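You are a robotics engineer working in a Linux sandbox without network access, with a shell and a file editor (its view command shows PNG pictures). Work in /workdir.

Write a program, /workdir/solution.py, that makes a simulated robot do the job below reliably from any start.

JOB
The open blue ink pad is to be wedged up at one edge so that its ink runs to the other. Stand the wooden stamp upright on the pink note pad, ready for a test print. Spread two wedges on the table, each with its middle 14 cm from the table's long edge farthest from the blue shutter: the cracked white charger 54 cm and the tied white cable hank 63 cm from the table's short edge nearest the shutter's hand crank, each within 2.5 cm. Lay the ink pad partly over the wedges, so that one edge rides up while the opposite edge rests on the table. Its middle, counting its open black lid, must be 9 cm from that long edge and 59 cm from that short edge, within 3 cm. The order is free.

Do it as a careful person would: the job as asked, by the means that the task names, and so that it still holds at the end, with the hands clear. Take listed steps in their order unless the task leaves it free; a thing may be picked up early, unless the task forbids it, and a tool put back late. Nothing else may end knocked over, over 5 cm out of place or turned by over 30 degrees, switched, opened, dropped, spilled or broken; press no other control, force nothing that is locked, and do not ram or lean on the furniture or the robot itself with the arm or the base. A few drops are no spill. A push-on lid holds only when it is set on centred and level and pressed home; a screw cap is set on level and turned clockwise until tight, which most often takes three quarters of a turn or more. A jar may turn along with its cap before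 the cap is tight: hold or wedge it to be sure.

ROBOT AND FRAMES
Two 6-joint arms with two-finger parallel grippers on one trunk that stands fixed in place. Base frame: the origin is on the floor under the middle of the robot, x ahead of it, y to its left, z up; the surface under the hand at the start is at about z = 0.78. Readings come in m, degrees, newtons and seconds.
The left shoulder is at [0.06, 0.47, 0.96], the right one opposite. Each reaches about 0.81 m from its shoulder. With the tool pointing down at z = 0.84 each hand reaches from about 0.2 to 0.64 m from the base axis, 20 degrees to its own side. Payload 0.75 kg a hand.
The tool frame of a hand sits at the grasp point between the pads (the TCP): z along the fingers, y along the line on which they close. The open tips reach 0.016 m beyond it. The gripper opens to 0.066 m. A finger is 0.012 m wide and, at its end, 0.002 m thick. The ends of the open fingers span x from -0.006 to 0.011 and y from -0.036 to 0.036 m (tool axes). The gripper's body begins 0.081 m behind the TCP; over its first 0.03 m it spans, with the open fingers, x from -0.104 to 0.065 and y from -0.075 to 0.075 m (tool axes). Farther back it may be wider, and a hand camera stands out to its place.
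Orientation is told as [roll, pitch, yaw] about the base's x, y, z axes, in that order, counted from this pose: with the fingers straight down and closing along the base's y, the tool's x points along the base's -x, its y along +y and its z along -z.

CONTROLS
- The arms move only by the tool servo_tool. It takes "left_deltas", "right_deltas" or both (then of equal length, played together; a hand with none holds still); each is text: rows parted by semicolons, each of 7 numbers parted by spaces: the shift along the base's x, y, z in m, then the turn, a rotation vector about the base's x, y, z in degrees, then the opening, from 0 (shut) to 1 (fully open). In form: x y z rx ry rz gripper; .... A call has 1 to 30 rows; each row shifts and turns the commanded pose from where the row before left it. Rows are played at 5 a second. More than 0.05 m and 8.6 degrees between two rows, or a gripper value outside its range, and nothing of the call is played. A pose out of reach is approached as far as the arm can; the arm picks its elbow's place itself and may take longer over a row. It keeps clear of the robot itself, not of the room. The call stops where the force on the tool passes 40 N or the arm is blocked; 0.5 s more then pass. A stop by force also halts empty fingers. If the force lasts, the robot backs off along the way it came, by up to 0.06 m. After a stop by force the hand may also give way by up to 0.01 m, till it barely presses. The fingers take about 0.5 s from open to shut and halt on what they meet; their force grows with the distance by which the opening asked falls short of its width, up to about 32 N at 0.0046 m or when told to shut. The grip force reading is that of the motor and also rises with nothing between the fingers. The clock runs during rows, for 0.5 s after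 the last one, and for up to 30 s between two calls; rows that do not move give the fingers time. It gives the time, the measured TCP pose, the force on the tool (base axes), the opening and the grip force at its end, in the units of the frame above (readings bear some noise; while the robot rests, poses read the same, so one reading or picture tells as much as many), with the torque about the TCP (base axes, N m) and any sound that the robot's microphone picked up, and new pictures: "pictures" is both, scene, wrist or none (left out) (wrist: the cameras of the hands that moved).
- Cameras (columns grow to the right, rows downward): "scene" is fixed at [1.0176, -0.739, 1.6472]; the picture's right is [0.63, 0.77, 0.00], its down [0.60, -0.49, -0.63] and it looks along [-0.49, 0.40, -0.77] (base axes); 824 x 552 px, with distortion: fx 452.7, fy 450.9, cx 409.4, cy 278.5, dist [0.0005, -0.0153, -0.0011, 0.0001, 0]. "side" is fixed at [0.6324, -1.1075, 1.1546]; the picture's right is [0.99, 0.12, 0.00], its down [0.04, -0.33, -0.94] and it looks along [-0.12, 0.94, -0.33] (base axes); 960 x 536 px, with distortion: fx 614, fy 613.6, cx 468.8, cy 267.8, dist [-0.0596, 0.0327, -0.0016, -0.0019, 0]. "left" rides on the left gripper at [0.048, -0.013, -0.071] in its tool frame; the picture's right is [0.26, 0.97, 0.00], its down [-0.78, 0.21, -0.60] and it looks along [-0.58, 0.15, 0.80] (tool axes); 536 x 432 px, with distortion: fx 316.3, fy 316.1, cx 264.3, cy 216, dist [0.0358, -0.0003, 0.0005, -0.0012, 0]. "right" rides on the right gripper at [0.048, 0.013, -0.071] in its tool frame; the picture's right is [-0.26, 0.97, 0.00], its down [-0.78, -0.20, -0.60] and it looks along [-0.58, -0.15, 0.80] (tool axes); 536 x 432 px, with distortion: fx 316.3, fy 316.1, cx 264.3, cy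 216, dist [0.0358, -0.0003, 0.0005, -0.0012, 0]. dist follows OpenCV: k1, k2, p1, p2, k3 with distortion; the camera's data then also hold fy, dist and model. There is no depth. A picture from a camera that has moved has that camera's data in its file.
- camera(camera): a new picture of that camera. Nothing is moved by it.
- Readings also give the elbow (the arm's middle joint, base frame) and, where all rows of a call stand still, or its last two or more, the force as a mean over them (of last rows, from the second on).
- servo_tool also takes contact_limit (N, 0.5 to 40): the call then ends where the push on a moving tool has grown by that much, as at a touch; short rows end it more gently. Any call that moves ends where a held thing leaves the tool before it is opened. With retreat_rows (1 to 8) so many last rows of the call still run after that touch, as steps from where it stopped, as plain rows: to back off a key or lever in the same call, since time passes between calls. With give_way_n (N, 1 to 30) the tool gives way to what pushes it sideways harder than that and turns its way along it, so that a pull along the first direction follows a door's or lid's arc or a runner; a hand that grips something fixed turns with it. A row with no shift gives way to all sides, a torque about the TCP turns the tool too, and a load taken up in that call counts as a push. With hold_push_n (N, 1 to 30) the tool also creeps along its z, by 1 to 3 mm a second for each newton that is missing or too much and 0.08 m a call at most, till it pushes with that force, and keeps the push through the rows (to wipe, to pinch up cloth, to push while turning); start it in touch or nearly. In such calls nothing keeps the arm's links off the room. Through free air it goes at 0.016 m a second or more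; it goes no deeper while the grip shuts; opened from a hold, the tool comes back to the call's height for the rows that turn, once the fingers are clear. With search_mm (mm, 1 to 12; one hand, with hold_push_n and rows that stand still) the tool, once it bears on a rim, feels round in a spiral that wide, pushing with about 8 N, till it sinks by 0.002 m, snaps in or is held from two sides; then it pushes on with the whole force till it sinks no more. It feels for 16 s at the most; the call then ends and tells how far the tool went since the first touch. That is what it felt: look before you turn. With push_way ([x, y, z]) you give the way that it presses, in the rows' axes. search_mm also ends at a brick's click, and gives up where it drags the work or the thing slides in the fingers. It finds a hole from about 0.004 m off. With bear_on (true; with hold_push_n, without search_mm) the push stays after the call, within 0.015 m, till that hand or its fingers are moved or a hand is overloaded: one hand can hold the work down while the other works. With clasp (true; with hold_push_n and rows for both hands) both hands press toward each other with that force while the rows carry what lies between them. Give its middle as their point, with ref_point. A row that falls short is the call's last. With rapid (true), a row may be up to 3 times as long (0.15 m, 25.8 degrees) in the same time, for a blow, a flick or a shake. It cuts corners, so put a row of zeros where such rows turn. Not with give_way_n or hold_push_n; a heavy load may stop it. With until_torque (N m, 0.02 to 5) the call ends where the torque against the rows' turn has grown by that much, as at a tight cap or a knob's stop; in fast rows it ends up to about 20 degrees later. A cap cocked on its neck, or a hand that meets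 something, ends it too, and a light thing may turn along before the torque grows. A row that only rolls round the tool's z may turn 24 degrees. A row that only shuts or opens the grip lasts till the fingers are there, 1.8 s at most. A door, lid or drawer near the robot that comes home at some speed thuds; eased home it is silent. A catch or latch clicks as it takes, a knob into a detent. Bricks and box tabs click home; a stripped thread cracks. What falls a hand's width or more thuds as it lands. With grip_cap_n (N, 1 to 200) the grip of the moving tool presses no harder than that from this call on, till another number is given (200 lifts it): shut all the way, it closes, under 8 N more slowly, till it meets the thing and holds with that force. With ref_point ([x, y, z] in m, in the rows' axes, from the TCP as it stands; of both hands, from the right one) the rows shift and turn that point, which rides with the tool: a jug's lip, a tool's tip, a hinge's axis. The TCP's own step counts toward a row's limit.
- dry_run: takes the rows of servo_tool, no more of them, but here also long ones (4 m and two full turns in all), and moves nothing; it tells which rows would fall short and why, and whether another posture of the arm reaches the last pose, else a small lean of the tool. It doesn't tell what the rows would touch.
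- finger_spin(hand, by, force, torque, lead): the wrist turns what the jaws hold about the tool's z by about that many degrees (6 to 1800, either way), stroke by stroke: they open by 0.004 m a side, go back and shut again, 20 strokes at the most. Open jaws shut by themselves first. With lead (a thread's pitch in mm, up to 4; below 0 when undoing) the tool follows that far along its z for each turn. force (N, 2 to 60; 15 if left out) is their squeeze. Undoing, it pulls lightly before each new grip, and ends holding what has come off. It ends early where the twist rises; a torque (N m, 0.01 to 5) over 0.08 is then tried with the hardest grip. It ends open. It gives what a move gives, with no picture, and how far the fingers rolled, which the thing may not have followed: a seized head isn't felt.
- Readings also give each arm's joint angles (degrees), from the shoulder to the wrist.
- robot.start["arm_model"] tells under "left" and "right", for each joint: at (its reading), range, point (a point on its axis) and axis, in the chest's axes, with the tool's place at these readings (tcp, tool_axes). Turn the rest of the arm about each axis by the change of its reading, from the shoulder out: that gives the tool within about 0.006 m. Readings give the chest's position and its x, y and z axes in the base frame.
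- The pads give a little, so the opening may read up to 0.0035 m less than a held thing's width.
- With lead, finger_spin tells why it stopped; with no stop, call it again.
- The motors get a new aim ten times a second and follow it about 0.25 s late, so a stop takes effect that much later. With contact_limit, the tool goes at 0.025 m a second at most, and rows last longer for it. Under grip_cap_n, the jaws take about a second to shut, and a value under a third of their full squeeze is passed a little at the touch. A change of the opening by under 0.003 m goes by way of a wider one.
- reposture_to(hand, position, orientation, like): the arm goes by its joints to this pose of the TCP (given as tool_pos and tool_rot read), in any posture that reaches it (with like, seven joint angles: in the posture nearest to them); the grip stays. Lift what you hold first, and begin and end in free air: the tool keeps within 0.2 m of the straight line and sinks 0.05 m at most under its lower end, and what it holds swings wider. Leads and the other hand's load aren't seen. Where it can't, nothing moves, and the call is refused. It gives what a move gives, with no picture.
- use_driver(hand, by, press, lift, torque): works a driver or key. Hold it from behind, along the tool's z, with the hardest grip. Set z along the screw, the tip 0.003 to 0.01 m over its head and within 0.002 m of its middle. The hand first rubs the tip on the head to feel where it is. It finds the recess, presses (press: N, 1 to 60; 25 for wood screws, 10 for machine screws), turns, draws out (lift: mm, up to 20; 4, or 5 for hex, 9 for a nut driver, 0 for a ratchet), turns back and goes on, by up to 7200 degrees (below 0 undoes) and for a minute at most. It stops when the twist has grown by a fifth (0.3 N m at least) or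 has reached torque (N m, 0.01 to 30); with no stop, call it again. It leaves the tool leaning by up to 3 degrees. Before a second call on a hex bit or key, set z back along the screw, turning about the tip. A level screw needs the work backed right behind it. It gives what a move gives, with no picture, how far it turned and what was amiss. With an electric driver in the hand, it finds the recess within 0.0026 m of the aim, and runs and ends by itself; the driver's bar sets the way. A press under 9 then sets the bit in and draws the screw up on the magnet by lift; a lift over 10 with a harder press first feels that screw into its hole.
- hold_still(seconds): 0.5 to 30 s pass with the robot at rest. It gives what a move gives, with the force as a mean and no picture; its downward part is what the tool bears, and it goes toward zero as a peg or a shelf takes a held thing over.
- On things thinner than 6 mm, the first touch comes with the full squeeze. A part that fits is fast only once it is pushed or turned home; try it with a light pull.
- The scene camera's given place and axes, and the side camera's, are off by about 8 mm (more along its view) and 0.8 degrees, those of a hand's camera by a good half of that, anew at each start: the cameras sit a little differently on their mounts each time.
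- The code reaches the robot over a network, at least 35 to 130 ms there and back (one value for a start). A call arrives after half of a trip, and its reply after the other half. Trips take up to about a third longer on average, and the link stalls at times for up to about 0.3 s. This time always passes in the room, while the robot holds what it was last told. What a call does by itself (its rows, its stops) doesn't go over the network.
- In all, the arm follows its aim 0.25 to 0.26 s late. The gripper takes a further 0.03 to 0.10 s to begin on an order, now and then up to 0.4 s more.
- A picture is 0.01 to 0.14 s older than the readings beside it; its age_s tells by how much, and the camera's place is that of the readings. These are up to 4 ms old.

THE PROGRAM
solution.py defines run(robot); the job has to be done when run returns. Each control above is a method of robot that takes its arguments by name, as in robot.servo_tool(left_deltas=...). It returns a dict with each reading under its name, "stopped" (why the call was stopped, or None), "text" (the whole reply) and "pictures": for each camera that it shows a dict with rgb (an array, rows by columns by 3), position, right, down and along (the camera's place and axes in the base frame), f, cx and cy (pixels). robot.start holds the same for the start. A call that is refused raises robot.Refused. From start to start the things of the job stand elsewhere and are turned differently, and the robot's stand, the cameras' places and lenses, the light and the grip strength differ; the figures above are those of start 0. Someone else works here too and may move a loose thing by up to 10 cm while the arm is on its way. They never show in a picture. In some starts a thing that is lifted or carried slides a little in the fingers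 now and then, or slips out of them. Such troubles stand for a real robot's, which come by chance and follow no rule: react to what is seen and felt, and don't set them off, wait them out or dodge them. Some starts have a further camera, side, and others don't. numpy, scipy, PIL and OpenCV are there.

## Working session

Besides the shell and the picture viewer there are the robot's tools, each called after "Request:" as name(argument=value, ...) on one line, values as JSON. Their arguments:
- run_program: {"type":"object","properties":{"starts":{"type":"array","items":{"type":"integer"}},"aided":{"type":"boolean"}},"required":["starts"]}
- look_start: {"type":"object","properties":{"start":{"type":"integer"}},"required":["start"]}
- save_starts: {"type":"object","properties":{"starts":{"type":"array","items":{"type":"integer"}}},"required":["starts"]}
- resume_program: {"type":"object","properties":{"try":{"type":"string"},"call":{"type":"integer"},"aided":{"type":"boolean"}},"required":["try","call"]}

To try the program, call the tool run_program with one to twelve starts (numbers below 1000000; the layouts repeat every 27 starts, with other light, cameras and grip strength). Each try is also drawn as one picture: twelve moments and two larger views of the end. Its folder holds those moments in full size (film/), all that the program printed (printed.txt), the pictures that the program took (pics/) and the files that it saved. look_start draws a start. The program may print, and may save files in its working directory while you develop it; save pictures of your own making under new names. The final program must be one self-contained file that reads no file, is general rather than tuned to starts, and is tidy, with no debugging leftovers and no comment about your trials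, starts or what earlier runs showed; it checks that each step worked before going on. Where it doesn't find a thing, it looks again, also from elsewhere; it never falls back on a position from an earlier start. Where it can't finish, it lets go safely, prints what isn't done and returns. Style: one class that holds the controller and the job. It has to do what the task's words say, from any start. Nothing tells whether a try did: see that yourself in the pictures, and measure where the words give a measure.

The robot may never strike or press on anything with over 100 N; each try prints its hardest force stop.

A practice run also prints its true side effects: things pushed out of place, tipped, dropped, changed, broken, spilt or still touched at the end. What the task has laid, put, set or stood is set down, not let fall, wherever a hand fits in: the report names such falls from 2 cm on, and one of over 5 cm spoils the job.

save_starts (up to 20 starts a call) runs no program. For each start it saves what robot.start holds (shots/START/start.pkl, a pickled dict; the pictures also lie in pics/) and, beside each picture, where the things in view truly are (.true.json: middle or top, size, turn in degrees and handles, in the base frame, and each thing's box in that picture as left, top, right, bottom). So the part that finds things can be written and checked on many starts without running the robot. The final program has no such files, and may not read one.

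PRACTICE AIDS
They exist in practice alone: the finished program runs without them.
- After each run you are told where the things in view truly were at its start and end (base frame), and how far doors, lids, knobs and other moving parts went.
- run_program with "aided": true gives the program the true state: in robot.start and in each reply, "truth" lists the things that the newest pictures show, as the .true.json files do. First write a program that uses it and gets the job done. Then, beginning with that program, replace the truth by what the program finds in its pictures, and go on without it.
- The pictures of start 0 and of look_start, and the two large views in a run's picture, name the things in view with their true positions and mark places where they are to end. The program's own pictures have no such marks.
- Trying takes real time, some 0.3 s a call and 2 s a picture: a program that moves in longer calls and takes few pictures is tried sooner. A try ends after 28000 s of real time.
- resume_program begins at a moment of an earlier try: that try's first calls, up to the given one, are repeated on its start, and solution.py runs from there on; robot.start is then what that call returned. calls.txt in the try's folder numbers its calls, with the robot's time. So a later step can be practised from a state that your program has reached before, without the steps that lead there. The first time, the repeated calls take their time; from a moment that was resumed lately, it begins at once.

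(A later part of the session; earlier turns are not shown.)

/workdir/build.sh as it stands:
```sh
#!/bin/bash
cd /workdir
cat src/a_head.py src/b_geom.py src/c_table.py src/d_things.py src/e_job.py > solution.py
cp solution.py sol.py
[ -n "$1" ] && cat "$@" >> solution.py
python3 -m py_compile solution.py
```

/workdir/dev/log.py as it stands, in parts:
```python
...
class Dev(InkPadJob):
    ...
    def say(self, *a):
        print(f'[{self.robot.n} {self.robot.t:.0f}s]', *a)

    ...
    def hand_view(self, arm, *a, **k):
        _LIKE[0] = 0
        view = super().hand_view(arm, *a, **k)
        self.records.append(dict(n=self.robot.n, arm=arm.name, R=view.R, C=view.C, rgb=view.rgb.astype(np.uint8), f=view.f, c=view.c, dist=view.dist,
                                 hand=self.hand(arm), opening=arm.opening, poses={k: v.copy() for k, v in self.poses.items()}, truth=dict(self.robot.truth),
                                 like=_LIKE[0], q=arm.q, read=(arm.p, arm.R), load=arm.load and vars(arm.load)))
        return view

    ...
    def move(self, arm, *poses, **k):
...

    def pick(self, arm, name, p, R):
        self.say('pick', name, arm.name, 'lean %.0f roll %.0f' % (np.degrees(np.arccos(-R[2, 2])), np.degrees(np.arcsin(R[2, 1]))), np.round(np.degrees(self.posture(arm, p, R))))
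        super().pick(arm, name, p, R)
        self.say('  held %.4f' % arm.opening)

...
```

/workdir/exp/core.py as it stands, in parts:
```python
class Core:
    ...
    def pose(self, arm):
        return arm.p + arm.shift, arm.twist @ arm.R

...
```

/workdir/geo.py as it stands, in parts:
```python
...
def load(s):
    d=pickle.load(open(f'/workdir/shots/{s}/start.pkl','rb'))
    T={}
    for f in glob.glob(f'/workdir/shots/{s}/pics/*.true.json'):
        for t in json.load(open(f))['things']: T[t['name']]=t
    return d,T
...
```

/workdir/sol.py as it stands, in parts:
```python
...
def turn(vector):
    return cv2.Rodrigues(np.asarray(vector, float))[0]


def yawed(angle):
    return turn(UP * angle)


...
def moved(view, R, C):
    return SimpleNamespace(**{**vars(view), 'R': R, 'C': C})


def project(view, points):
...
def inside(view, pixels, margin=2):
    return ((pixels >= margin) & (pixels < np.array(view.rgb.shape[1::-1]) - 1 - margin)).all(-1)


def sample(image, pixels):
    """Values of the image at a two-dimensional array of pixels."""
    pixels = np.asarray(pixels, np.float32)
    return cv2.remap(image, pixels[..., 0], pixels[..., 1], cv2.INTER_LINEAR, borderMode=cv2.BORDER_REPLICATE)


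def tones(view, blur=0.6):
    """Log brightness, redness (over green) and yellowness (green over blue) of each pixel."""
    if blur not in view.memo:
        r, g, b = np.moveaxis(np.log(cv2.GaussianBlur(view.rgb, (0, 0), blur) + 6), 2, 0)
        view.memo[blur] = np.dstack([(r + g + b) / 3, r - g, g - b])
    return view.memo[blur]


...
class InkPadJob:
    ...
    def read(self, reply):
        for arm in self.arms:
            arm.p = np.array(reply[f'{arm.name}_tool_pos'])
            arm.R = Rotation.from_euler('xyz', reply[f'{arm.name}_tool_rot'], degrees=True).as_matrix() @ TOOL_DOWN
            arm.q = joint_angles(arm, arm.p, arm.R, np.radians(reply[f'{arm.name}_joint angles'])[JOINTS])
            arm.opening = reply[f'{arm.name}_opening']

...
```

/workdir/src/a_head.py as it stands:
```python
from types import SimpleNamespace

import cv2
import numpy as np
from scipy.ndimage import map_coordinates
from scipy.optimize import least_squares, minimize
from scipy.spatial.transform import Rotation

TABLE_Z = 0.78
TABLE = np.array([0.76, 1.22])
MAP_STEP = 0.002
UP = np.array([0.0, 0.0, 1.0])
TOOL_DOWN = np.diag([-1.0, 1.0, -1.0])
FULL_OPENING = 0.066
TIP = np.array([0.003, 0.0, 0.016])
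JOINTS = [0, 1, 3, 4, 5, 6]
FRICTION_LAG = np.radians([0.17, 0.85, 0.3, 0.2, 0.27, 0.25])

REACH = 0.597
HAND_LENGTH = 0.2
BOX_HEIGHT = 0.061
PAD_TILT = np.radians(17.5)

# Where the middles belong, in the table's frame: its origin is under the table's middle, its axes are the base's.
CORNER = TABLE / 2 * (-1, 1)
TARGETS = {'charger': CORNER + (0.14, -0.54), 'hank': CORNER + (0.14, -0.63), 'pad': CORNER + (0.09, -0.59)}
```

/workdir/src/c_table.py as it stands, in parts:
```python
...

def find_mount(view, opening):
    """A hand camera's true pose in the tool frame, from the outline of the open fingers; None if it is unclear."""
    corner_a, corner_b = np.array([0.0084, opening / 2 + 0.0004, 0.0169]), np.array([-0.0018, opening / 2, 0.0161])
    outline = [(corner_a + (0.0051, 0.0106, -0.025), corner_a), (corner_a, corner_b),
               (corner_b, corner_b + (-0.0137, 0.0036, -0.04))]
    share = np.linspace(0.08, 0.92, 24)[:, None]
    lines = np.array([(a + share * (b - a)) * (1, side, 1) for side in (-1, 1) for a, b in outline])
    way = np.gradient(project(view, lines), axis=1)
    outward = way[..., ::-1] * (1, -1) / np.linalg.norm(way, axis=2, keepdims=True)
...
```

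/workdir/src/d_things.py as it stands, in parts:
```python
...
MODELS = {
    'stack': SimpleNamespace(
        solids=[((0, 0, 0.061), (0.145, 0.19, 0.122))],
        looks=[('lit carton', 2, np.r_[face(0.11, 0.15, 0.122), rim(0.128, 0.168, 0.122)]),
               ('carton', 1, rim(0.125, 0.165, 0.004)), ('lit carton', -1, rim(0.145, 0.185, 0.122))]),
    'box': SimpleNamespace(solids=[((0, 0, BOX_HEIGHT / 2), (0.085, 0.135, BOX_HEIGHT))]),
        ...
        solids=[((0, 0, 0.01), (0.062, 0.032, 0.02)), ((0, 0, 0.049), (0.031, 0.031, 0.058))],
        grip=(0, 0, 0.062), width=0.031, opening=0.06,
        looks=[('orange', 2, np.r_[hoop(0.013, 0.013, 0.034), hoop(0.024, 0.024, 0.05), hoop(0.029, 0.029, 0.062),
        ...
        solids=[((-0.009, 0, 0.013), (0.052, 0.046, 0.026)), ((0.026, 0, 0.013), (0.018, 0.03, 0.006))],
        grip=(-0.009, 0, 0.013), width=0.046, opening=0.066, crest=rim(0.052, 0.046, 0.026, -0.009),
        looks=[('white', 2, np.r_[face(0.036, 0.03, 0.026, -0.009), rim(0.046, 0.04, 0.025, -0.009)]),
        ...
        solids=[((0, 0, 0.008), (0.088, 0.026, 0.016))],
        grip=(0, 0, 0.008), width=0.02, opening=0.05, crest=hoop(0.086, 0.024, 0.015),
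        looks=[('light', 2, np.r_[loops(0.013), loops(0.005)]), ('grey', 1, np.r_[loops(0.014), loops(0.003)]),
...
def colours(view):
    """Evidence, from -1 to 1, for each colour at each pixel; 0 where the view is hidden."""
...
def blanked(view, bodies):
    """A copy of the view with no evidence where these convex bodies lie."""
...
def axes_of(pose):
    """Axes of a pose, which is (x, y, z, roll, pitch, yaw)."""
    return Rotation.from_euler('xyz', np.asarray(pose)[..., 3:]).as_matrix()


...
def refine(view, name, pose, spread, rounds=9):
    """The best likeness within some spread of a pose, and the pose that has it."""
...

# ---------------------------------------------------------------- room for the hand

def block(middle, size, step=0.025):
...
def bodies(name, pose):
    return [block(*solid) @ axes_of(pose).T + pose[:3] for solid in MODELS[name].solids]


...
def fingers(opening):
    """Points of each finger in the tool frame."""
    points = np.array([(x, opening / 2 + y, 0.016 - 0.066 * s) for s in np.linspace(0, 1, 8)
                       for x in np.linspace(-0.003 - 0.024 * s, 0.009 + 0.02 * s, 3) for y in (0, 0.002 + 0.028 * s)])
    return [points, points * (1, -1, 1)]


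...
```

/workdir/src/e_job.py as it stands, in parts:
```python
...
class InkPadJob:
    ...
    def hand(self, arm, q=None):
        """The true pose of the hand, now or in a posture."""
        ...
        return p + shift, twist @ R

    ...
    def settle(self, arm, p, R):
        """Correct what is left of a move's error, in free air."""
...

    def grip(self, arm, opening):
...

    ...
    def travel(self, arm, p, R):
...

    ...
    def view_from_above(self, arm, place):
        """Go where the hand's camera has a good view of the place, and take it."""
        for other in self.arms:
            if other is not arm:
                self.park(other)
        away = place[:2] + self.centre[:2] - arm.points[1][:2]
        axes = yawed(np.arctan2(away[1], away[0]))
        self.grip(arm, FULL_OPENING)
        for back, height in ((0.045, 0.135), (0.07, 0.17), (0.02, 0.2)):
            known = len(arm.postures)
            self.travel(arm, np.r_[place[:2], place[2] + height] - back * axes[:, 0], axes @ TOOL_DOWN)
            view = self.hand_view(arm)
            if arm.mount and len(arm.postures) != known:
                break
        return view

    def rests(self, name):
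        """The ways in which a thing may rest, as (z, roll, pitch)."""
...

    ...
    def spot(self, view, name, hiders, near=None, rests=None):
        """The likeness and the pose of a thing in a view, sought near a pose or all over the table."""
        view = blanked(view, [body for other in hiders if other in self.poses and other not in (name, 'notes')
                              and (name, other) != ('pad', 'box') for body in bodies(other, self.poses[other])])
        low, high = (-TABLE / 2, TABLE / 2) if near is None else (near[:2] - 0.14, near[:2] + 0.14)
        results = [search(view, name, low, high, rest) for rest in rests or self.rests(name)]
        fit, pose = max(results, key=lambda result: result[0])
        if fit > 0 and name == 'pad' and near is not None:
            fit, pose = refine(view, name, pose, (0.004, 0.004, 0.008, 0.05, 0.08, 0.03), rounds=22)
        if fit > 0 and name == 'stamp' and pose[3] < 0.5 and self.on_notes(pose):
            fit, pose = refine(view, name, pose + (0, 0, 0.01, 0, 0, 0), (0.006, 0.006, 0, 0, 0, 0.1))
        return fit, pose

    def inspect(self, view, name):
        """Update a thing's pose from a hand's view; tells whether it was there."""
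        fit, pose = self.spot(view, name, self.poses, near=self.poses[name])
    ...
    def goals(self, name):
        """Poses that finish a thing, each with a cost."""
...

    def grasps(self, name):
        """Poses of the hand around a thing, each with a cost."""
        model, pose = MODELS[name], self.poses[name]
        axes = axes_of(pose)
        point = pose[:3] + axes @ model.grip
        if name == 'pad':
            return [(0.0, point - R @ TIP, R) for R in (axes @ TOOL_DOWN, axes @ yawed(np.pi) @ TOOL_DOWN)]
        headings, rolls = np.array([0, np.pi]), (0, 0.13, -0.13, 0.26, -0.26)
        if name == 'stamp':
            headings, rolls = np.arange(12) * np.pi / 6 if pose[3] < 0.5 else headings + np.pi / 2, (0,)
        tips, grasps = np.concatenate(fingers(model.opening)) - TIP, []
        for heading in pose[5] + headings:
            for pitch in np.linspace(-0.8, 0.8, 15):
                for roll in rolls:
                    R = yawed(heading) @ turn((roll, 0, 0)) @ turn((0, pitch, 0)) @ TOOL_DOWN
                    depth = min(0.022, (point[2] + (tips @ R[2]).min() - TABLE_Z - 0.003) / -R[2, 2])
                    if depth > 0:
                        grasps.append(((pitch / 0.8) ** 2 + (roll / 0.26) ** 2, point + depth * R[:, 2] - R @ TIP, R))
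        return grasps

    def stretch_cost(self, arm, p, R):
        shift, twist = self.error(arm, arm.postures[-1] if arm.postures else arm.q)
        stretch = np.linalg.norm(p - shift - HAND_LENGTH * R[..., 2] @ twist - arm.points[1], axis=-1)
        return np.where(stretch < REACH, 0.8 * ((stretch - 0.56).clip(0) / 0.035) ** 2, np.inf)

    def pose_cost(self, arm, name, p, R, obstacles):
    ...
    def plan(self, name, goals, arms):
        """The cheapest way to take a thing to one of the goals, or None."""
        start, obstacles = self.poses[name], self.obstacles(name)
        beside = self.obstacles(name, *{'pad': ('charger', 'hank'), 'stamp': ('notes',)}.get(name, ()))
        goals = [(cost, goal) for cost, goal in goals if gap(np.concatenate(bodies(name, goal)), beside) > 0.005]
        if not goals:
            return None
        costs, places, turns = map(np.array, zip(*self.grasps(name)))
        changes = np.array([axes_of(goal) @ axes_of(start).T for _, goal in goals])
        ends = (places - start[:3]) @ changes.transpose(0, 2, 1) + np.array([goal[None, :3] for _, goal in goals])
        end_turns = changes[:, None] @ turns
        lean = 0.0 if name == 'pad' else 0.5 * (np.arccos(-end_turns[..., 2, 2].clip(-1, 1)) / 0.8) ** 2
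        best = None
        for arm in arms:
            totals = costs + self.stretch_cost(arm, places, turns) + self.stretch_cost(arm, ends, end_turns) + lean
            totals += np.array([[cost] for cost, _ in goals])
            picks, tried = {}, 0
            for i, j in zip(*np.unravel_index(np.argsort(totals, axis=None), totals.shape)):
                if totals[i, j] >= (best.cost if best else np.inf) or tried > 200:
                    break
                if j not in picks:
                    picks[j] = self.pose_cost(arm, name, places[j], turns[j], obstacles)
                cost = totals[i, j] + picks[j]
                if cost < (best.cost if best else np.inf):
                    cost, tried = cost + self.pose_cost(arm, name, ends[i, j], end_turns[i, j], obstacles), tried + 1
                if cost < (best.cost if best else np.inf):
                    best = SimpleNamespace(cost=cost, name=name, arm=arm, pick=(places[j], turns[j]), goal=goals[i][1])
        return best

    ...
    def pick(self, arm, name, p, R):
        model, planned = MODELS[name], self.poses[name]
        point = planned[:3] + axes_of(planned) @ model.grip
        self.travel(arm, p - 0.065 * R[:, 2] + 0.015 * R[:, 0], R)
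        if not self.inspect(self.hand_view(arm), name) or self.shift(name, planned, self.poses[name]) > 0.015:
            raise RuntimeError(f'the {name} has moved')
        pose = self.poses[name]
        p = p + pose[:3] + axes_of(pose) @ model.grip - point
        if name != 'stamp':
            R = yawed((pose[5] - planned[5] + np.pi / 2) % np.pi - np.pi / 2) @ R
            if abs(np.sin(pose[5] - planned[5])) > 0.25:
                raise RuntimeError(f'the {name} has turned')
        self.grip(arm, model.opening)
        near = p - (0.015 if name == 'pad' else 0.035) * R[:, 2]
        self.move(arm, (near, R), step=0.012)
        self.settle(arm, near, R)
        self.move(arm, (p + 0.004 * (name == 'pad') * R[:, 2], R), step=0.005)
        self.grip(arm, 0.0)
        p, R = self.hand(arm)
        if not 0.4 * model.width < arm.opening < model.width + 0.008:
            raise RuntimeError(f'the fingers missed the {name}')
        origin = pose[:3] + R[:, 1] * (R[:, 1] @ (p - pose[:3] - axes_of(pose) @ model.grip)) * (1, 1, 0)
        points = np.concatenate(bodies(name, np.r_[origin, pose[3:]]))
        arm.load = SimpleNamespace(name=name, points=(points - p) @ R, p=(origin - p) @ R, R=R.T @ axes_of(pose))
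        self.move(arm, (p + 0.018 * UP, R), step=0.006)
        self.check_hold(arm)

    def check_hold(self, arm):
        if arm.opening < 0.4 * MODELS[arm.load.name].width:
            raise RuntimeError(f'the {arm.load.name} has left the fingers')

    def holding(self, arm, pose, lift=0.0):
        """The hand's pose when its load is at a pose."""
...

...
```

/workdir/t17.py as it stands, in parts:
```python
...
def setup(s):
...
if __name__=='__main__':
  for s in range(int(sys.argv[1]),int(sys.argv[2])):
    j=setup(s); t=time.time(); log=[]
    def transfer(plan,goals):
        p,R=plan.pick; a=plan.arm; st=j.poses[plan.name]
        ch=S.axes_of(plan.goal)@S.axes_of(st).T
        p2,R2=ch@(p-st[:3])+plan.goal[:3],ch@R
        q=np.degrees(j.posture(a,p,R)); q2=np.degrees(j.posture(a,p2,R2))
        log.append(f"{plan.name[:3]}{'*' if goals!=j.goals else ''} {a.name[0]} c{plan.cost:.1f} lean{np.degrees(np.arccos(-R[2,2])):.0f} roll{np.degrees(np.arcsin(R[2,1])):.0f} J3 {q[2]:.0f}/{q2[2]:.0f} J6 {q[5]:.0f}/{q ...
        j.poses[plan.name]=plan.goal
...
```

View /workdir/v/m.png

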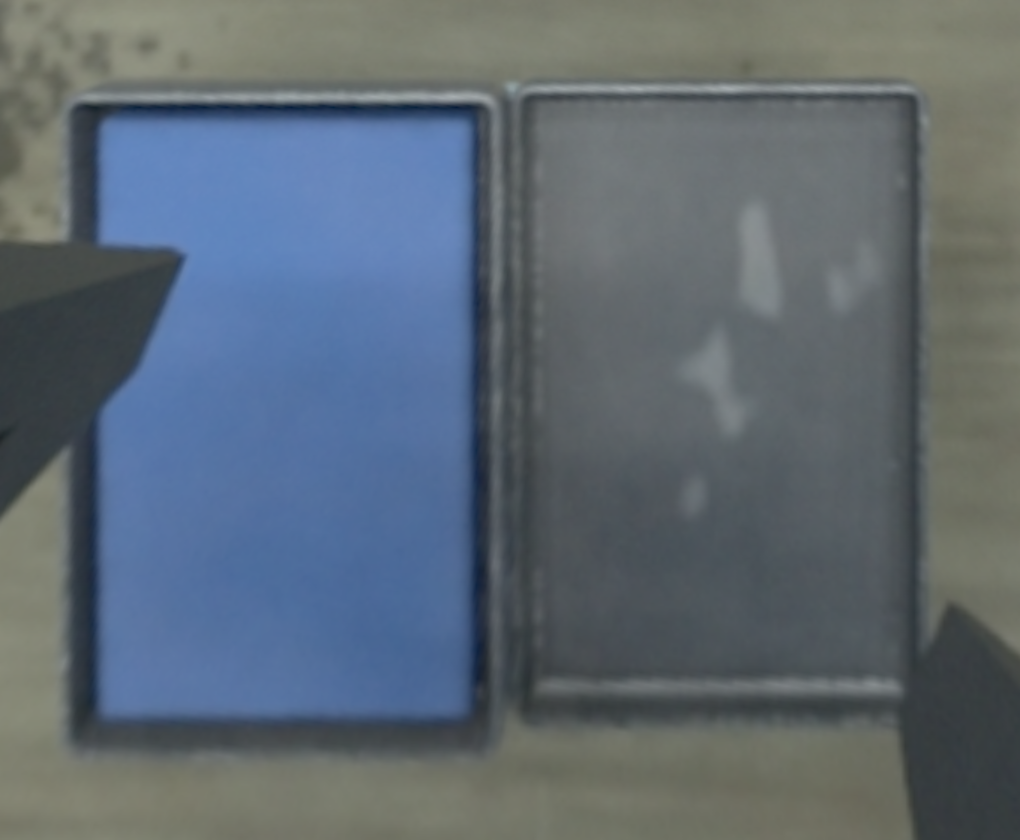

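```bash
cd /workdir; python3 - <<'E'
s=open('src/c_table.py').read()
old=s[s.index("def find_mount"):]
new='''def fit_outline(image, outline, upward, doubt, reaches):
    """The parameters x with which the pixels outline(x) lie on the image's edges, and the share of them that does.

    The image rises across each edge in the way given by upward.
    """
    x = np.zeros(len(doubt))
    for reach in reaches:
        probes = outline(x)[:, None] + np.arange(-reach, reach, 0.25)[:, None] * upward[:, None]
        rise = np.gradient(sample(image, probes), axis=1)
        weight = (rise - 0.6 * rise.max(1, keepdims=True)).clip(1e-9)[..., None]
        edges = (probes * weight).sum(1) / weight.sum(1)

        def misses(x):
            e = ((outline(x) - edges) * upward).sum(1) / 0.5
            return np.r_[0.5 * e / (1 + e * e) ** 0.25, x / doubt]

        x = least_squares(misses, x, x_scale=doubt).x
    return x, (abs(misses(x)[:len(upward)]) < 0.6).mean()


def outline_normals(view, lines):
    way = np.gradient(project(view, lines), axis=1)
    return way[..., ::-1] * (1, -1) / np.linalg.norm(way, axis=2, keepdims=True)


def find_mount(view, opening):
    """A hand camera's true pose in the tool frame, from the outline of the open fingers; None if it is unclear."""
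    corner_a, corner_b = np.array([0.0084, opening / 2 + 0.0004, 0.0169]), np.array([-0.0018, opening / 2, 0.0161])
    outline = [(corner_a + (0.0051, 0.0106, -0.025), corner_a), (corner_a, corner_b),
               (corner_b, corner_b + (-0.0137, 0.0036, -0.04))]
    share = np.linspace(0.08, 0.92, 24)[:, None]
    lines = np.array([(a + share * (b - a)) * (1, side, 1) for side in (-1, 1) for a, b in outline])
    outward = (outline_normals(view, lines) * np.repeat([1, -1], 3)[:, None, None]).reshape(-1, 2)
    points = lines.reshape(-1, 3)
    slope = np.dstack(np.gradient(tones(view, 2.0)[..., 0])[::-1]).clip(-0.08, 0.08)
    steps = np.arange(-0.012, 0.0121, 0.001)
    shifts = np.stack(np.meshgrid(steps, steps, 1.4 * steps), -1).reshape(-1, 1, 3) @ view.R.T
    shift = shifts[(sample(slope, project(view, points - shifts)) * outward).sum((1, 2)).argmax(), 0]

    def posed(x):
        return moved(view, turn(x[:3]) @ view.R, view.C + shift + x[3:])

    x, share = fit_outline(np.exp(tones(view)[..., 0]), lambda x: project(posed(x), points), outward,
                           np.repeat([0.006, 0.004], 3), (5, 2.5))
    return posed(x) if share > 0.8 else None
'''
open('src/c_table.py','w').write(s.replace(old,new))

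s=open('src/d_things.py').read()
s=s.replace('''# ---------------------------------------------------------------- room for the hand
''','''def trace_felt(view, pose):
    """The pad's pose from the outline of its felt in a close view; None if that is unclear."""
    corners = np.array([(0.051, -0.006, 0.014), (-0.051, -0.006, 0.014), (-0.051, -0.068, 0.014), (0.051, -0.068, 0.014)])
    lines = np.linspace(corners, np.roll(corners, -1, 0), 26, axis=1)[:, 2:-2]
    inward = outline_normals(view, lines @ axes_of(pose).T + pose[:3])
    pixels = project(view, lines @ axes_of(pose).T + pose[:3])
    shown = sample(cv2.erode(abs(colours(view)['felt']), np.ones((9, 9))), pixels + 8 * inward) > 0
    shown &= inside(view, pixels, 8) & (sample(colours(view)['felt'], pixels + 8 * inward) > 0)
    if (shown.sum(1) < 4).any():
        return None
    x, share = fit_outline(cv2.GaussianBlur(view.rgb[..., 2] - view.rgb[..., 0], (0, 0), 0.7),
                           lambda x: project(view, lines[shown] @ axes_of(pose + x).T + (pose + x)[:3]),
                           inward[shown], np.repeat([0.02, 0.2], 3), (12, 5, 2.5))
    return pose + x if share > 0.7 else None


# ---------------------------------------------------------------- room for the hand
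''')
open('src/d_things.py','w').write(s)
E
./build.sh; cat > t19.py <<'E'
import pickle,numpy as np, sol as S, cv2
np.set_printoptions(precision=4,suppress=True,linewidth=150)
D=pickle.load(open('runs/009_start7/records.pkl','rb'))
def mk(r):
    v=S.SimpleNamespace(R=r['R'],C=r['C'],rgb=r['rgb'].astype(np.float32),f=r['f'],c=r['c'],dist=r['dist'],memo={})
    p,R=r['hand']
    return S.blanked(v,[q@R.T+p for q in S.fingers(r['opening'])])
r=D['records'][-1]; v=mk(r)
rng=np.random.default_rng(0)
for k in range(5):
    print(S.trace_felt(v,r['poses']['pad']+rng.normal(size=6)*(.002,.002,.004,.04,.04,.02)))
E
python3 t19.py
```

```text
[-0.1799  0.2442  0.8398 -0.0205  0.0342 -0.0097]
[-0.1798  0.2441  0.8396 -0.0203  0.0329 -0.0096]
None
[-0.1798  0.2442  0.8397 -0.0197  0.0335 -0.0094]
[-0.1798  0.2442  0.8397 -0.0209  0.0338 -0.0096]
```

```bash
cd /workdir; python3 - <<'E'
s=open('src/e_job.py').read()
def rep(a,b):
    global s
    assert s.count(a)==1,(s.count(a),a)
    s=s.replace(a,b)
rep('''            fit, pose = refine(view, name, pose, (0.004, 0.004, 0.008, 0.05, 0.08, 0.03), rounds=22)
''','''            fit, pose = refine(view, name, pose, (0.004, 0.004, 0.008, 0.05, 0.08, 0.03), rounds=22)
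            pose = trace_felt(view, pose)
            for rest in self.rests(name)[:2] if pose is not None else ():
                if (abs(pose[2:5] - rest) < (0.006, 0.07, 0.07)).all():
                    return refine(view, name, np.r_[pose[:2], rest, pose[5]], (0.002, 0.002, 0, 0, 0, 0.02))
            fit = -1.0 if pose is None else fit
''')
old=s[s.index("    def grasps(self, name):"):s.index("    def stretch_cost")]
rep(old,'''    def grasps(self, name):
        """Costs, places and axes of the hand around a thing, and the skews by which shutting it turns the thing."""
        model, pose = MODELS[name], self.poses[name]
        axes = axes_of(pose)
        point = pose[:3] + axes @ model.grip
        if name == 'pad':
            return [(0.0, point - R @ TIP, R, 0.0) for R in (axes @ TOOL_DOWN, axes @ yawed(np.pi) @ TOOL_DOWN)]
        headings, rolls = np.array([0, np.pi]), (0, 0.13, -0.13, 0.26, -0.26)
        if name == 'stamp':
            headings, rolls = np.arange(12) * np.pi / 6 if pose[3] < 0.5 else headings + np.pi / 2, (0,)
        tips, grasps = np.concatenate(fingers(model.opening)) - TIP, []
        for heading, pitch, roll, skew in product(pose[5] + headings, np.linspace(-0.8, 0.8, 15), rolls, model.skews):
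            R = yawed(heading + skew) @ turn((roll, 0, 0)) @ turn((0, pitch, 0)) @ TOOL_DOWN
            depth = min(0.022, (point[2] + (tips @ R[2]).min() - TABLE_Z - 0.003) / -R[2, 2])
            cost = (pitch / 0.8) ** 2 + (roll / 0.26) ** 2 + (0.5 + 2 * abs(skew) / max(model.skews) if skew else 0)
            if depth > 0:
                grasps.append((cost, point + depth * R[:, 2] - R @ TIP, R, skew))
        return grasps

    def twisted(self, name, pose, angle):
        """A thing's pose after a turn about the upright through its grip."""
        point = pose[:3] + axes_of(pose) @ MODELS[name].grip
        return np.r_[point + yawed(angle) @ (pose[:3] - point), pose[3:5], pose[5] + angle]

''')
rep('''        costs, places, turns = map(np.array, zip(*self.grasps(name)))
        changes = np.array([axes_of(goal) @ axes_of(start).T for _, goal in goals])
        ends = (places - start[:3]) @ changes.transpose(0, 2, 1) + np.array([goal[None, :3] for _, goal in goals])
        end_turns = changes[:, None] @ turns
''','''        costs, places, turns, skews = map(np.array, zip(*self.grasps(name)))
        held, ends = np.array([self.twisted(name, start, skew) for skew in skews]), np.array([goal for _, goal in goals])
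        changes = axes_of(ends)[:, None] @ axes_of(held).transpose(0, 2, 1)
        ends, end_turns = (changes @ (places - held[:, :3])[..., None])[..., 0] + ends[:, None, :3], changes @ turns
''')
rep('''best = SimpleNamespace(cost=cost, name=name, arm=arm, pick=(places[j], turns[j]), goal=goals[i][1])''',
'''best = SimpleNamespace(cost=cost, name=name, arm=arm, pick=(places[j], turns[j], skews[j]),
                                           goal=goals[i][1])''')
old=s[s.index("    def pick(self, arm, name, p, R):"):s.index("    def check_hold")]
rep(old,'''    def pick(self, arm, name, p, R, skew):
        model, planned = MODELS[name], self.poses[name]
        self.travel(arm, p - 0.065 * R[:, 2] + 0.015 * R[:, 0], R)
        if not self.inspect(self.hand_view(arm), name) or self.shift(name, planned, self.poses[name]) > 0.015:
            raise RuntimeError(f'the {name} has moved')
        half_turns = np.round((planned[5] - self.poses[name][5]) / np.pi)
        pose = self.poses[name] = self.twisted(name, self.poses[name], np.pi * half_turns)
        p = p + pose[:3] - planned[:3] + (axes_of(pose) - axes_of(planned)) @ model.grip
        if name != 'stamp':
            R = yawed(pose[5] - planned[5]) @ R
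            if abs(pose[5] - planned[5]) > 0.25:
                raise RuntimeError(f'the {name} has turned')
        self.grip(arm, model.opening)
        near = p - (0.015 if name == 'pad' else 0.035) * R[:, 2]
        self.move(arm, (near, R), step=0.012)
        self.settle(arm, near, R)
        self.move(arm, (p + 0.004 * (name == 'pad') * R[:, 2], R), step=0.005)
        self.grip(arm, 0.0)
        if not 0.4 * model.width < arm.opening < model.width + 0.012:
            raise RuntimeError(f'the fingers missed the {name}')
        (p, R), pose = self.hand(arm), self.twisted(name, pose, skew)
        pose[:2] += R[:2, 1] * (R[:, 1] @ (p - pose[:3] - axes_of(pose) @ model.grip))
        points = np.concatenate(bodies(name, pose))
        arm.load = SimpleNamespace(name=name, points=(points - p) @ R, p=(pose[:3] - p) @ R, R=R.T @ axes_of(pose))
        self.move(arm, (p + 0.018 * UP, R), step=0.006)
        self.check_hold(arm)

''')
rep('''        self.check_hold(arm)
        self.move(arm, self.holding(arm, goal, 0.012), step=0.008)
''','''        self.hand_view(arm)
        self.check_hold(arm)
        self.move(arm, self.holding(arm, goal, 0.012), step=0.008)
''')
open('src/e_job.py','w').write(s)
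s=open('src/d_things.py').read()
rep("width=0.031, opening=0.06,","width=0.031, opening=0.06, skews=(0,),")
rep("width=0.046, opening=0.066, crest","width=0.046, opening=0.066, skews=(0, 0.22, -0.22, 0.44, -0.44),\n        crest")
rep("width=0.02, opening=0.05, crest","width=0.02, opening=0.06, skews=(0, 0.25, -0.25, 0.5, -0.5, 0.75, -0.75),\n        crest")
open('src/d_things.py','w').write(s)
s=open('src/a_head.py').read()
s="from itertools import product\n"+s
open('src/a_head.py','w').write(s)
s=open('dev/log.py').read()
rep("def pick(self, arm, name, p, R):","def pick(self, arm, name, p, R, skew):")
rep("super().pick(arm, name, p, R)","super().pick(arm, name, p, R, skew)")
rep("self.say('pick', name, arm.name,","self.say('pick', name, arm.name, 'skew %.0f' % np.degrees(skew),")
open('dev/log.py','w').write(s)
s=open('t17.py').read()
rep("p,R=plan.pick; a=plan.arm; st=j.poses[plan.name]","p,R,sk=plan.pick; a=plan.arm; st=j.twisted(plan.name,j.poses[plan.name],sk)")
rep(" J3 {q[2]"," sk{np.degrees(sk):.0f} J3 {q[2]")
rep("for s in range(int(sys.argv[1]),int(sys.argv[2])):","for s in (range(int(sys.argv[1]),int(sys.argv[2])) if len(sys.argv)==3 else map(int,sys.argv[1].split(','))):")
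open('t17.py','w').write(s)
E
./build.sh dev/log.py; python3 t17.py 3,9,10,13,18,23; python3 - <<'E'
import t17,numpy as np
for s in (3,10,18):
    j=t17.setup(s); p=j.poses['charger']; print(s,p[:2]+j.centre[:2],np.degrees(p[5]),[ (np.linalg.norm(p[:2]+j.centre[:2]-a.points[1][:2]).round(3)) for a in j.arms],j.arms[0].points[1])
E
```

```text
3 cha l c3.2 lean33 roll7 sk-13 J3 46/84 J6 -127/-22 yaw270 | han l c0.2 lean0 roll0 sk0 J3 67/87 J6 28/55 yaw0 | sta r c0.0 lean0 roll0 sk0 J3 70/75 J6 -18/10 yaw264 | pad l c0.3 lean0 roll0 sk0 J3 118/110 J6 8/81 yaw0 [] 2.9
9 cha r c2.8 lean40 roll-7 sk0 J3 69/43 J6 81/-15 yaw247 | sta r c0.0 lean0 roll0 sk0 J3 91/111 J6 -21/14 yaw111 | han l c3.7 lean39 roll0 sk-29 J3 50/80 J6 28/95 yaw0 | pad l c0.3 lean0 roll0 sk0 J3 91/84 J6 29/67 yaw0 [] 3.0
10 han r c0.2 lean7 roll0 sk0 J3 60/64 J6 47/59 yaw0 | sta r c0.0 lean0 roll0 sk0 J3 78/116 J6 -9/9 yaw242 ['charger', 'pad'] 3.5
13 cha r c0.6 lean20 roll0 sk0 J3 74/48 J6 26/-41 yaw90 | han r c3.2 lean39 roll0 sk14 J3 44/84 J6 45/101 yaw0 | sta r c0.0 lean7 roll0 sk0 J3 62/115 J6 11/-30 yaw151 | pad l c0.3 lean0 roll0 sk0 J3 90/78 J6 30/74 yaw0 [] 1.8
18 han l c1.0 lean26 roll0 sk0 J3 69/50 J6 62/65 yaw-11 | sta r c0.0 lean0 roll0 sk0 J3 74/113 J6 -12/-10 yaw242 ['charger', 'pad'] 3.4
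23 cha l c1.5 lean21 roll-7 sk0 J3 55/83 J6 139/31 yaw180 | han l c3.2 lean39 roll0 sk-14 J3 45/92 J6 48/109 yaw0 | sta r c0.0 lean0 roll0 sk0 J3 88/126 J6 24/-19 yaw14 | pad l c0.3 lean0 roll0 sk0 J3 109/98 J6 26/81 yaw0 [] 2.8
3 [0.582 0.033] -172.0 [np.float64(0.681), np.float64(0.725)] [0.0601 0.4699 0.9601]
10 [ 0.656 -0.169] -71.0 [np.float64(0.874), np.float64(0.668)] [0.0601 0.4699 0.96  ]
18 [ 0.652 -0.152] -232.00000000000003 [np.float64(0.859), np.float64(0.672)] [0.06   0.4699 0.9599]
```

Request:
run_program(starts=[7], aided=true)

```text
start 7: the program ran to its end; ended at 645 s after 232 calls; force stops 0; side effects: ink pad was let fall 4 cm into its place; picture: runs/010_start7/film.png
truly, at the start (base frame, m): rubber stamp middle [0.475, -0.358, 0.819], turned -94.0 degrees; sticky notes middle [0.441, -0.126, 0.785], turned 106.0 degrees; cracked wall charger middle [0.513, -0.241, 0.793], turned 85.0 degrees; packing table top [0.63, 0.05, 0.78], turned -90.0 degrees; tied cable hank middle [0.519, 0.02, 0.788], turned -90.0 degrees; ink pad middle [0.45, 0.295, 0.849], turned 0.0 degrees; seal label middle [0.657, -0.232, 0.899], turned 94.0 degrees; seal end of the sealed speaker box marked f middle [0.661, -0.232, 0.903], turned to 90.0 degrees (shut 0.0, open 90.0); flap of the sealed speaker box marked f middle [0.658, -0.231, 0.874], turned to -0.0 degrees (shut 0.0, open 70.0); seal end of the loosely sealed speaker box middle [0.657, -0.321, 0.907], turned to 22.0 degrees (shut 0.0, open 90.0); seal label middle [0.655, -0.321, 0.899], turned 95.0 degrees; seal label middle [0.657, -0.229, 0.837], turned 97.0 degrees; flap of the loosely sealed speaker box middle [0.657, -0.322, 0.874], turned to -0.0 degrees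 (shut 0.0, open 70.0); flap of the unsealed speaker box middle [0.45, 0.23, 0.812], turned to 0.0 degrees (shut 0.0, open 70.0); flap of the sealed speaker box marked d middle [0.659, -0.23, 0.812], turned to 0.0 degrees (shut 0.0, open 70.0); seal label middle [0.657, -0.319, 0.837], turned 96.0 degrees
truly, at the end (base frame, m): rubber stamp middle [0.441, -0.127, 0.829], turned -70.0 degrees; sticky notes middle [0.441, -0.126, 0.785], turned 106.0 degrees; cracked wall charger middle [0.414, 0.12, 0.793], turned -179.0 degrees; packing table top [0.63, 0.05, 0.78], turned -90.0 degrees; tied cable hank middle [0.387, 0.026, 0.788], turned -73.0 degrees; ink pad middle [0.332, 0.151, 0.788], turned 1.0 degrees; unsealed speaker box middle [0.45, 0.295, 0.811], turned 0.0 degrees; flap of the unsealed speaker box middle [0.45, 0.229, 0.812], turned to 0.0 degrees (shut 0.0, open 70.0)
truly, parts that move: seal end of the sealed speaker box marked f turns from 0 (shut) to 90 (open) degrees: 90 at the start, 90 to 90 on the way, 90 at the end; flap of the sealed speaker box marked f turns from 0 (shut) to 70 (open) degrees: -0 at the start, -0 to -0 on the way, -0 at the end; seal end of the loosely sealed speaker box turns from 0 (shut) to 90 (open) degrees: 22 at the start, 22 to 22 on the way, 22 at the end; flap of the loosely sealed speaker box turns from 0 (shut) to 70 (open) degrees: -0 at the start, -0 to -0 on the way, -0 at the end; flap of the unsealed speaker box turns from 0 (shut) to 70 (open) degrees: 0 at the start, 0 to 0 on the way, 0 at the end; flap of the sealed speaker box marked d turns from 0 (shut) to 70 (open) degrees: 0 at the start, 0 to 0 on the way, 0 at the end; curled stray label end turns from 0 (shut) to 90 (open) degrees: -64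 at the start, -64 to -64 on the way, -64 at the end; second strip of backing paper turns from 0 (shut) to 100 (open) degrees: -4 at the start, -4 to -4 on the way, -4 at the end
now the measured one.
[175 483s]   let go from 0.0000 F [-6.7, 11.7, 0.1]
[180 493s] survey pad -297 66 20 r-0 p-12 y-0 | err 1 -0 -1 y-1 tilt14; charger -214 72 13 r0 p0 y82 | err 7 -0 -0 y-10 tilt0 undone ['charger', 'pad']
[184 505s]   spot hand pad -1.00 None loc 0.92
Looking again, because the pad is not where it was.
[186 511s] survey pad -297 66 20 r-0 p-12 y-0 | err 1 -0 -1 y-1 tilt14; charger -214 72 13 r0 p0 y82 | err 7 -0 -0 y-10 tilt0 undone ['charger', 'pad']
[190 522s]   spot hand pad -1.00 None loc 0.92
Looking again, because the pad is not where it was.
[192 528s] survey pad -297 66 20 r-0 p-12 y-0 | err 1 -0 -1 y-1 tilt14; charger -214 72 13 r0 p0 y82 | err 7 -0 -0 y-10 tilt0; hank -72 -426 8 r0 p0 y178 | err 171 -408 -0 y177 tilt0 undone ['charger', 'hank', 'pad']
[196 549s]   spot hand pad 0.81 -297 64 14 r-3 p-13 y0 | err 1 -2 -7 y-1 tilt14 loc 0.92
[196 549s] pick pad left skew 0 lean 13 roll -3 [ 59.  27. 103. -19.  42.  67.]
[198 556s]   spot hand pad -1.00 None loc 0.87
Looking again, because the pad has moved.
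[198 556s]   let go from 0.0658 F [1.1, -2.5, 6.3]
[201 565s] survey pad -297 64 14 r-3 p-13 y0 | err 1 -2 -7 y-1 tilt14; charger -214 72 13 r0 p0 y82 | err 7 -0 -0 y-10 tilt0; hank -72 -426 8 r0 p0 y178 | err 171 -408 -0 y177 tilt0 undone ['charger', 'hank', 'pad']
[205 577s]   spot hand pad 0.82 -297 64 14 r-3 p-13 y0 | err 1 -2 -7 y-1 tilt14 loc 0.91
[205 577s] pick pad left skew 0 lean 13 roll -3 [ 59.  27. 103. -18.  42.  66.]
[207 584s]   spot hand pad 0.72 -305 67 13 r-1 p12 y1 | err -7 1 -8 y0 tilt14 loc 0.87
Looking again, because the fingers missed the pad.
[211 592s]   let go from 0.0001 F [-2.4, 3.4, 5.6]
[216 603s] survey pad -305 67 13 r-1 p12 y1 | err -8 5 5 y0 tilt0; charger -214 72 13 r0 p0 y82 | err 2 2 -0 y-9 tilt0 undone ['charger', 'pad']
[220 614s]   spot hand pad 0.76 -300 63 8 r0 p0 y1 | err -3 1 -0 y-0 tilt0 loc 0.92
[220 614s] pick pad left skew 0 lean 0 roll 0 [55. 32. 93. -4. 54. 53.]
[222 622s]   spot hand pad 0.65 -295 60 8 r0 p0 y1 | err 2 -2 -0 y0 tilt0 loc 0.88
[227 632s]   held 0.0020
[227 632s] put pad -310 200 8 r0 p0 y0 
  [228] STOP stopped in row 7 (left hand): the held thing left the tool; the commanded pose is now the measured one
Looking again, because the left arm stopped: stopped in row 7 (left hand): the held thing left the tool; the commanded pose is now the measured one.
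[228 635s]   let go from 0.0000 F [-8.5, 10.2, 0.5]
Not done: charger, pad.
cpu 191 s, robot 644 s, calls 232
```

```bash
cd /workdir; cat runs/010_start7/printed.txt | cut -c1-260 | head -90
```

```text
[4 7s] survey pad -182 245 69 r0 p0 y1 | err -2 -0 -0 y1 tilt0; notes -190 -178 5 r0 p0 y-73 | err -1 -2 -0 y-179 tilt0; stamp -158 -410 39 r0 p0 y86 | err -3 -2 -0 y180 tilt0; charger -118 -291 13 r0 p0 y-4 | err -1 0 -0 y1 tilt0; hank -112 -32 8 r0 p0 y-180 
[5 19s]     move right [-254.   31.  915.] err [-34. -56. -13.] [-1.2  0.5  0.5] q [60. 55. 32. -0. 95. -0.] want [59. 54. 31.  0. 95. -0.] F [-15.1, -25.8, -4.1] o 0.0658
time_s: 19.4
left_tool_pos: [0.2295, 0.3308, 1.023]
left_tool_rot: [-0.8, 0.6, -25.1]
left_ft_force: [-2.7, 1.9, 1.7]
left_wrist_torque: [0.07, 0.09, 0.04]
left_opening: 0.0661
left_finger_force: 0.1
left_joint angles: [38.5, -25.9, 0.0, 122.3, 1.0, 84.0, 13.2]
left_elbow: [0.0003, 0.5187, 1.2558]
right_tool_pos: [0.3513, 0.0253, 0.9019]
right_tool_rot: [-0.2, 1.3, 59.9]
right_ft_force: [-15.1, -25.8, -4.1]
right_wrist_torque: [-0.1, 0.0, -0.04]
right_opening: 0.0658
right_finger_force: 0.1
right_joint angles: [59.6, 54.9, 0.0, 31.8, -0.2, 94.6, -0.3]
right_elbow: [0.2013, -0.2284, 1.0847]
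right joints allow a turn about the tool's z of: [170.0, -170.0]
chest position: [0.0003, -0.0, 0.96]
chest axes: [[1.0, 0.0, 0.0], [0.0, 1.0, 0.0], [0.0, 0.0, 1.0]]
[8 28s]   spot hand charger 0.86 -119 -292 13 r0 p0 y-2 | err -2 -1 -0 y3 tilt0 loc 0.96
[8 28s] pick charger right skew 0 lean 27 roll -7 [ 36.  32.  99. -35.  37.  65.]
[10 34s]   spot hand charger 0.52 -117 -293 13 r0 p0 y174 | err -0 -2 -0 y179 tilt0 loc 0.76
Looking again, because the charger has moved.
[10 34s]   let go from 0.0658 F [1.5, 1.6, 6.3]
[13 42s] survey pad -182 245 69 r0 p0 y1 | err -2 -0 -0 y1 tilt0; stamp -158 -410 39 r0 p0 y86 | err -3 -2 -0 y180 tilt0; charger -118 -291 13 r0 p0 y-4 | err -1 0 -0 y1 tilt0; hank -112 -32 8 r0 p0 y-180 | err -1 -2 -0 y-180 tilt0 undone ['charger', 'hank', '
[14 52s]     move right [-254.   31.  915.] err [-29. -52. -14.] [-1.1  0.3 -0.3] q [60. 56. 30.  2. 95.  2.] want [60. 54. 31.  2. 95.  1.] F [-14.3, -25.2, -2.0] o 0.0658
time_s: 51.8
left_tool_pos: [0.2292, 0.3308, 1.0221]
left_tool_rot: [-0.8, 0.7, -25.2]
left_ft_force: [-0.9, 0.8, 0.1]
left_wrist_torque: [-0.02, -0.02, 0.02]
left_opening: 0.0661
left_finger_force: 0.1
left_joint angles: [38.6, -25.8, 0.0, 122.4, 0.9, 84.0, 13.2]
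left_elbow: [0.0013, 0.5151, 1.2551]
right_tool_pos: [0.3477, 0.03, 0.9005]
right_tool_rot: [1.6, 1.2, 58.0]
right_ft_force: [-14.3, -25.2, -2.0]
right_wrist_torque: [-0.45, 0.17, 0.08]
right_opening: 0.0658
right_finger_force: 0.1
right_joint angles: [59.5, 55.9, 0.0, 30.1, 1.7, 95.3, 1.6]
right_elbow: [0.204, -0.229, 1.0774]
right joints allow a turn about the tool's z of: [170.0, -170.0]
chest position: [0.0003, -0.0, 0.96]
chest axes: [[1.0, 0.0, 0.0], [0.0, 1.0, 0.0], [0.0, 0.0, 1.0]]
[17 58s]   spot hand charger 0.85 -119 -291 13 r0 p0 y-1 | err -2 -0 -0 y4 tilt0 loc 0.96
[17 58s] pick charger right skew 0 lean 27 roll -7 [ 35.  32. 100. -35.  36.  63.]
[19 64s]   spot hand charger 0.52 -117 -292 13 r0 p0 y173 | err -0 -1 -0 y178 tilt0 loc 0.75
Looking again, because the charger has moved.
[19 64s]   let go from 0.0658 F [2.3, 3.4, 6.3]
[22 72s] survey pad -182 245 69 r0 p0 y1 | err -2 -0 -0 y1 tilt0; stamp -158 -410 39 r0 p0 y86 | err -3 -2 -0 y180 tilt0; charger -118 -291 13 r0 p0 y-4 | err -1 0 -0 y1 tilt0; hank -112 -32 8 r0 p0 y-180 | err -1 -2 -0 y-180 tilt0 undone ['charger', 'hank', '
[23 82s]     move right [-254.   31.  915.] err [-32. -53. -16.] [-0.8  0.5  0.2] q [60. 54. 33.  2. 94.  1.] want [60. 54. 31.  2. 95.  1.] F [-8.7, -15.8, -0.7] o 0.0658
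time_s: 82.5
left_tool_pos: [0.2292, 0.3307, 1.0218]
left_tool_rot: [-0.8, 0.8, -25.2]
left_ft_force: [0.2, -0.6, 0.5]
left_wrist_torque: [0.0, 0.05, -0.01]
left_opening: 0.0661
left_finger_force: 0.0
left_joint angles: [38.6, -25.7, 0.0, 122.4, 0.9, 84.0, 13.3]
left_elbow: [0.0013, 0.5151, 1.2551]
right_tool_pos: [0.3442, 0.0294, 0.8995]
right_tool_rot: [1.9, 1.1, 58.4]
right_ft_force: [-8.7, -15.8, -0.7]
right_wrist_torque: [-0.43, 0.2, 0.04]
right_opening: 0.0658
right_finger_force: 0.1
right_joint angles: [59.7, 54.5, 0.0, 32.9, 1.9, 93.7, 1.4]
right_elbow: [0.2024, -0.2276, 1.0872]
right joints allow a turn about the tool's z of: [170.0, -170.0]
chest position: [0.0003, -0.0, 0.96]
chest axes: [[1.0, 0.0, 0.0], [0.0, 1.0, 0.0], [0.0, 0.0, 1.0]]
[26 89s]   spot hand charger 0.84 -119 -292 13 r0 p0 y-1 | err -2 -1 -0 y4 tilt0 loc 0.97
[26 89s] pick charger right skew 0 lean 27 roll -7 [ 35.  32. 100. -35.  36.  63.]
[28 96s]   spot hand charger 0.52 -117 -292 13 r0 p0 y173 | err -0 -1 -0 y178 tilt0 loc 0.75
Looking again, because the charger has moved.
[28 96s]   let go from 0.0658 F [0.3, 2.1, 5.2]
[31 103s] survey pad -182 245 69 r0 p0 y1 | err -2 -0 -0 y1 tilt0; stamp -158 -410 39 r0 p0 y86 | err -3 -2 -0 y180 tilt0; charger -118 -291 13 r0 p0 y-4 | err -1 0 -0 y1 tilt0; hank -112 -32 8 r0 p0 y-180 | err -1 -2 -0 y-180 tilt0 undone ['charger', 'hank', 
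[32 113s]     move right [-254.   31.  915.] err [-30. -55. -13.] [-1.2  0.6  0.3] q [59. 55. 32.  2. 95.  1.] want [60. 54. 31.  2. 95.  1.] F [-15.0, -24.5, -2.6] o 0.0658
time_s: 112.9
left_tool_pos: [0.2293, 0.3306, 1.0218]
left_tool_rot: [-0.8, 0.8, -25.2]
left_ft_force: [0.3, 0.3, 0.0]
left_wrist_torque: [-0.03, 0.01, -0.01]
left_opening: 0.0661
left_finger_force: 0.1
```

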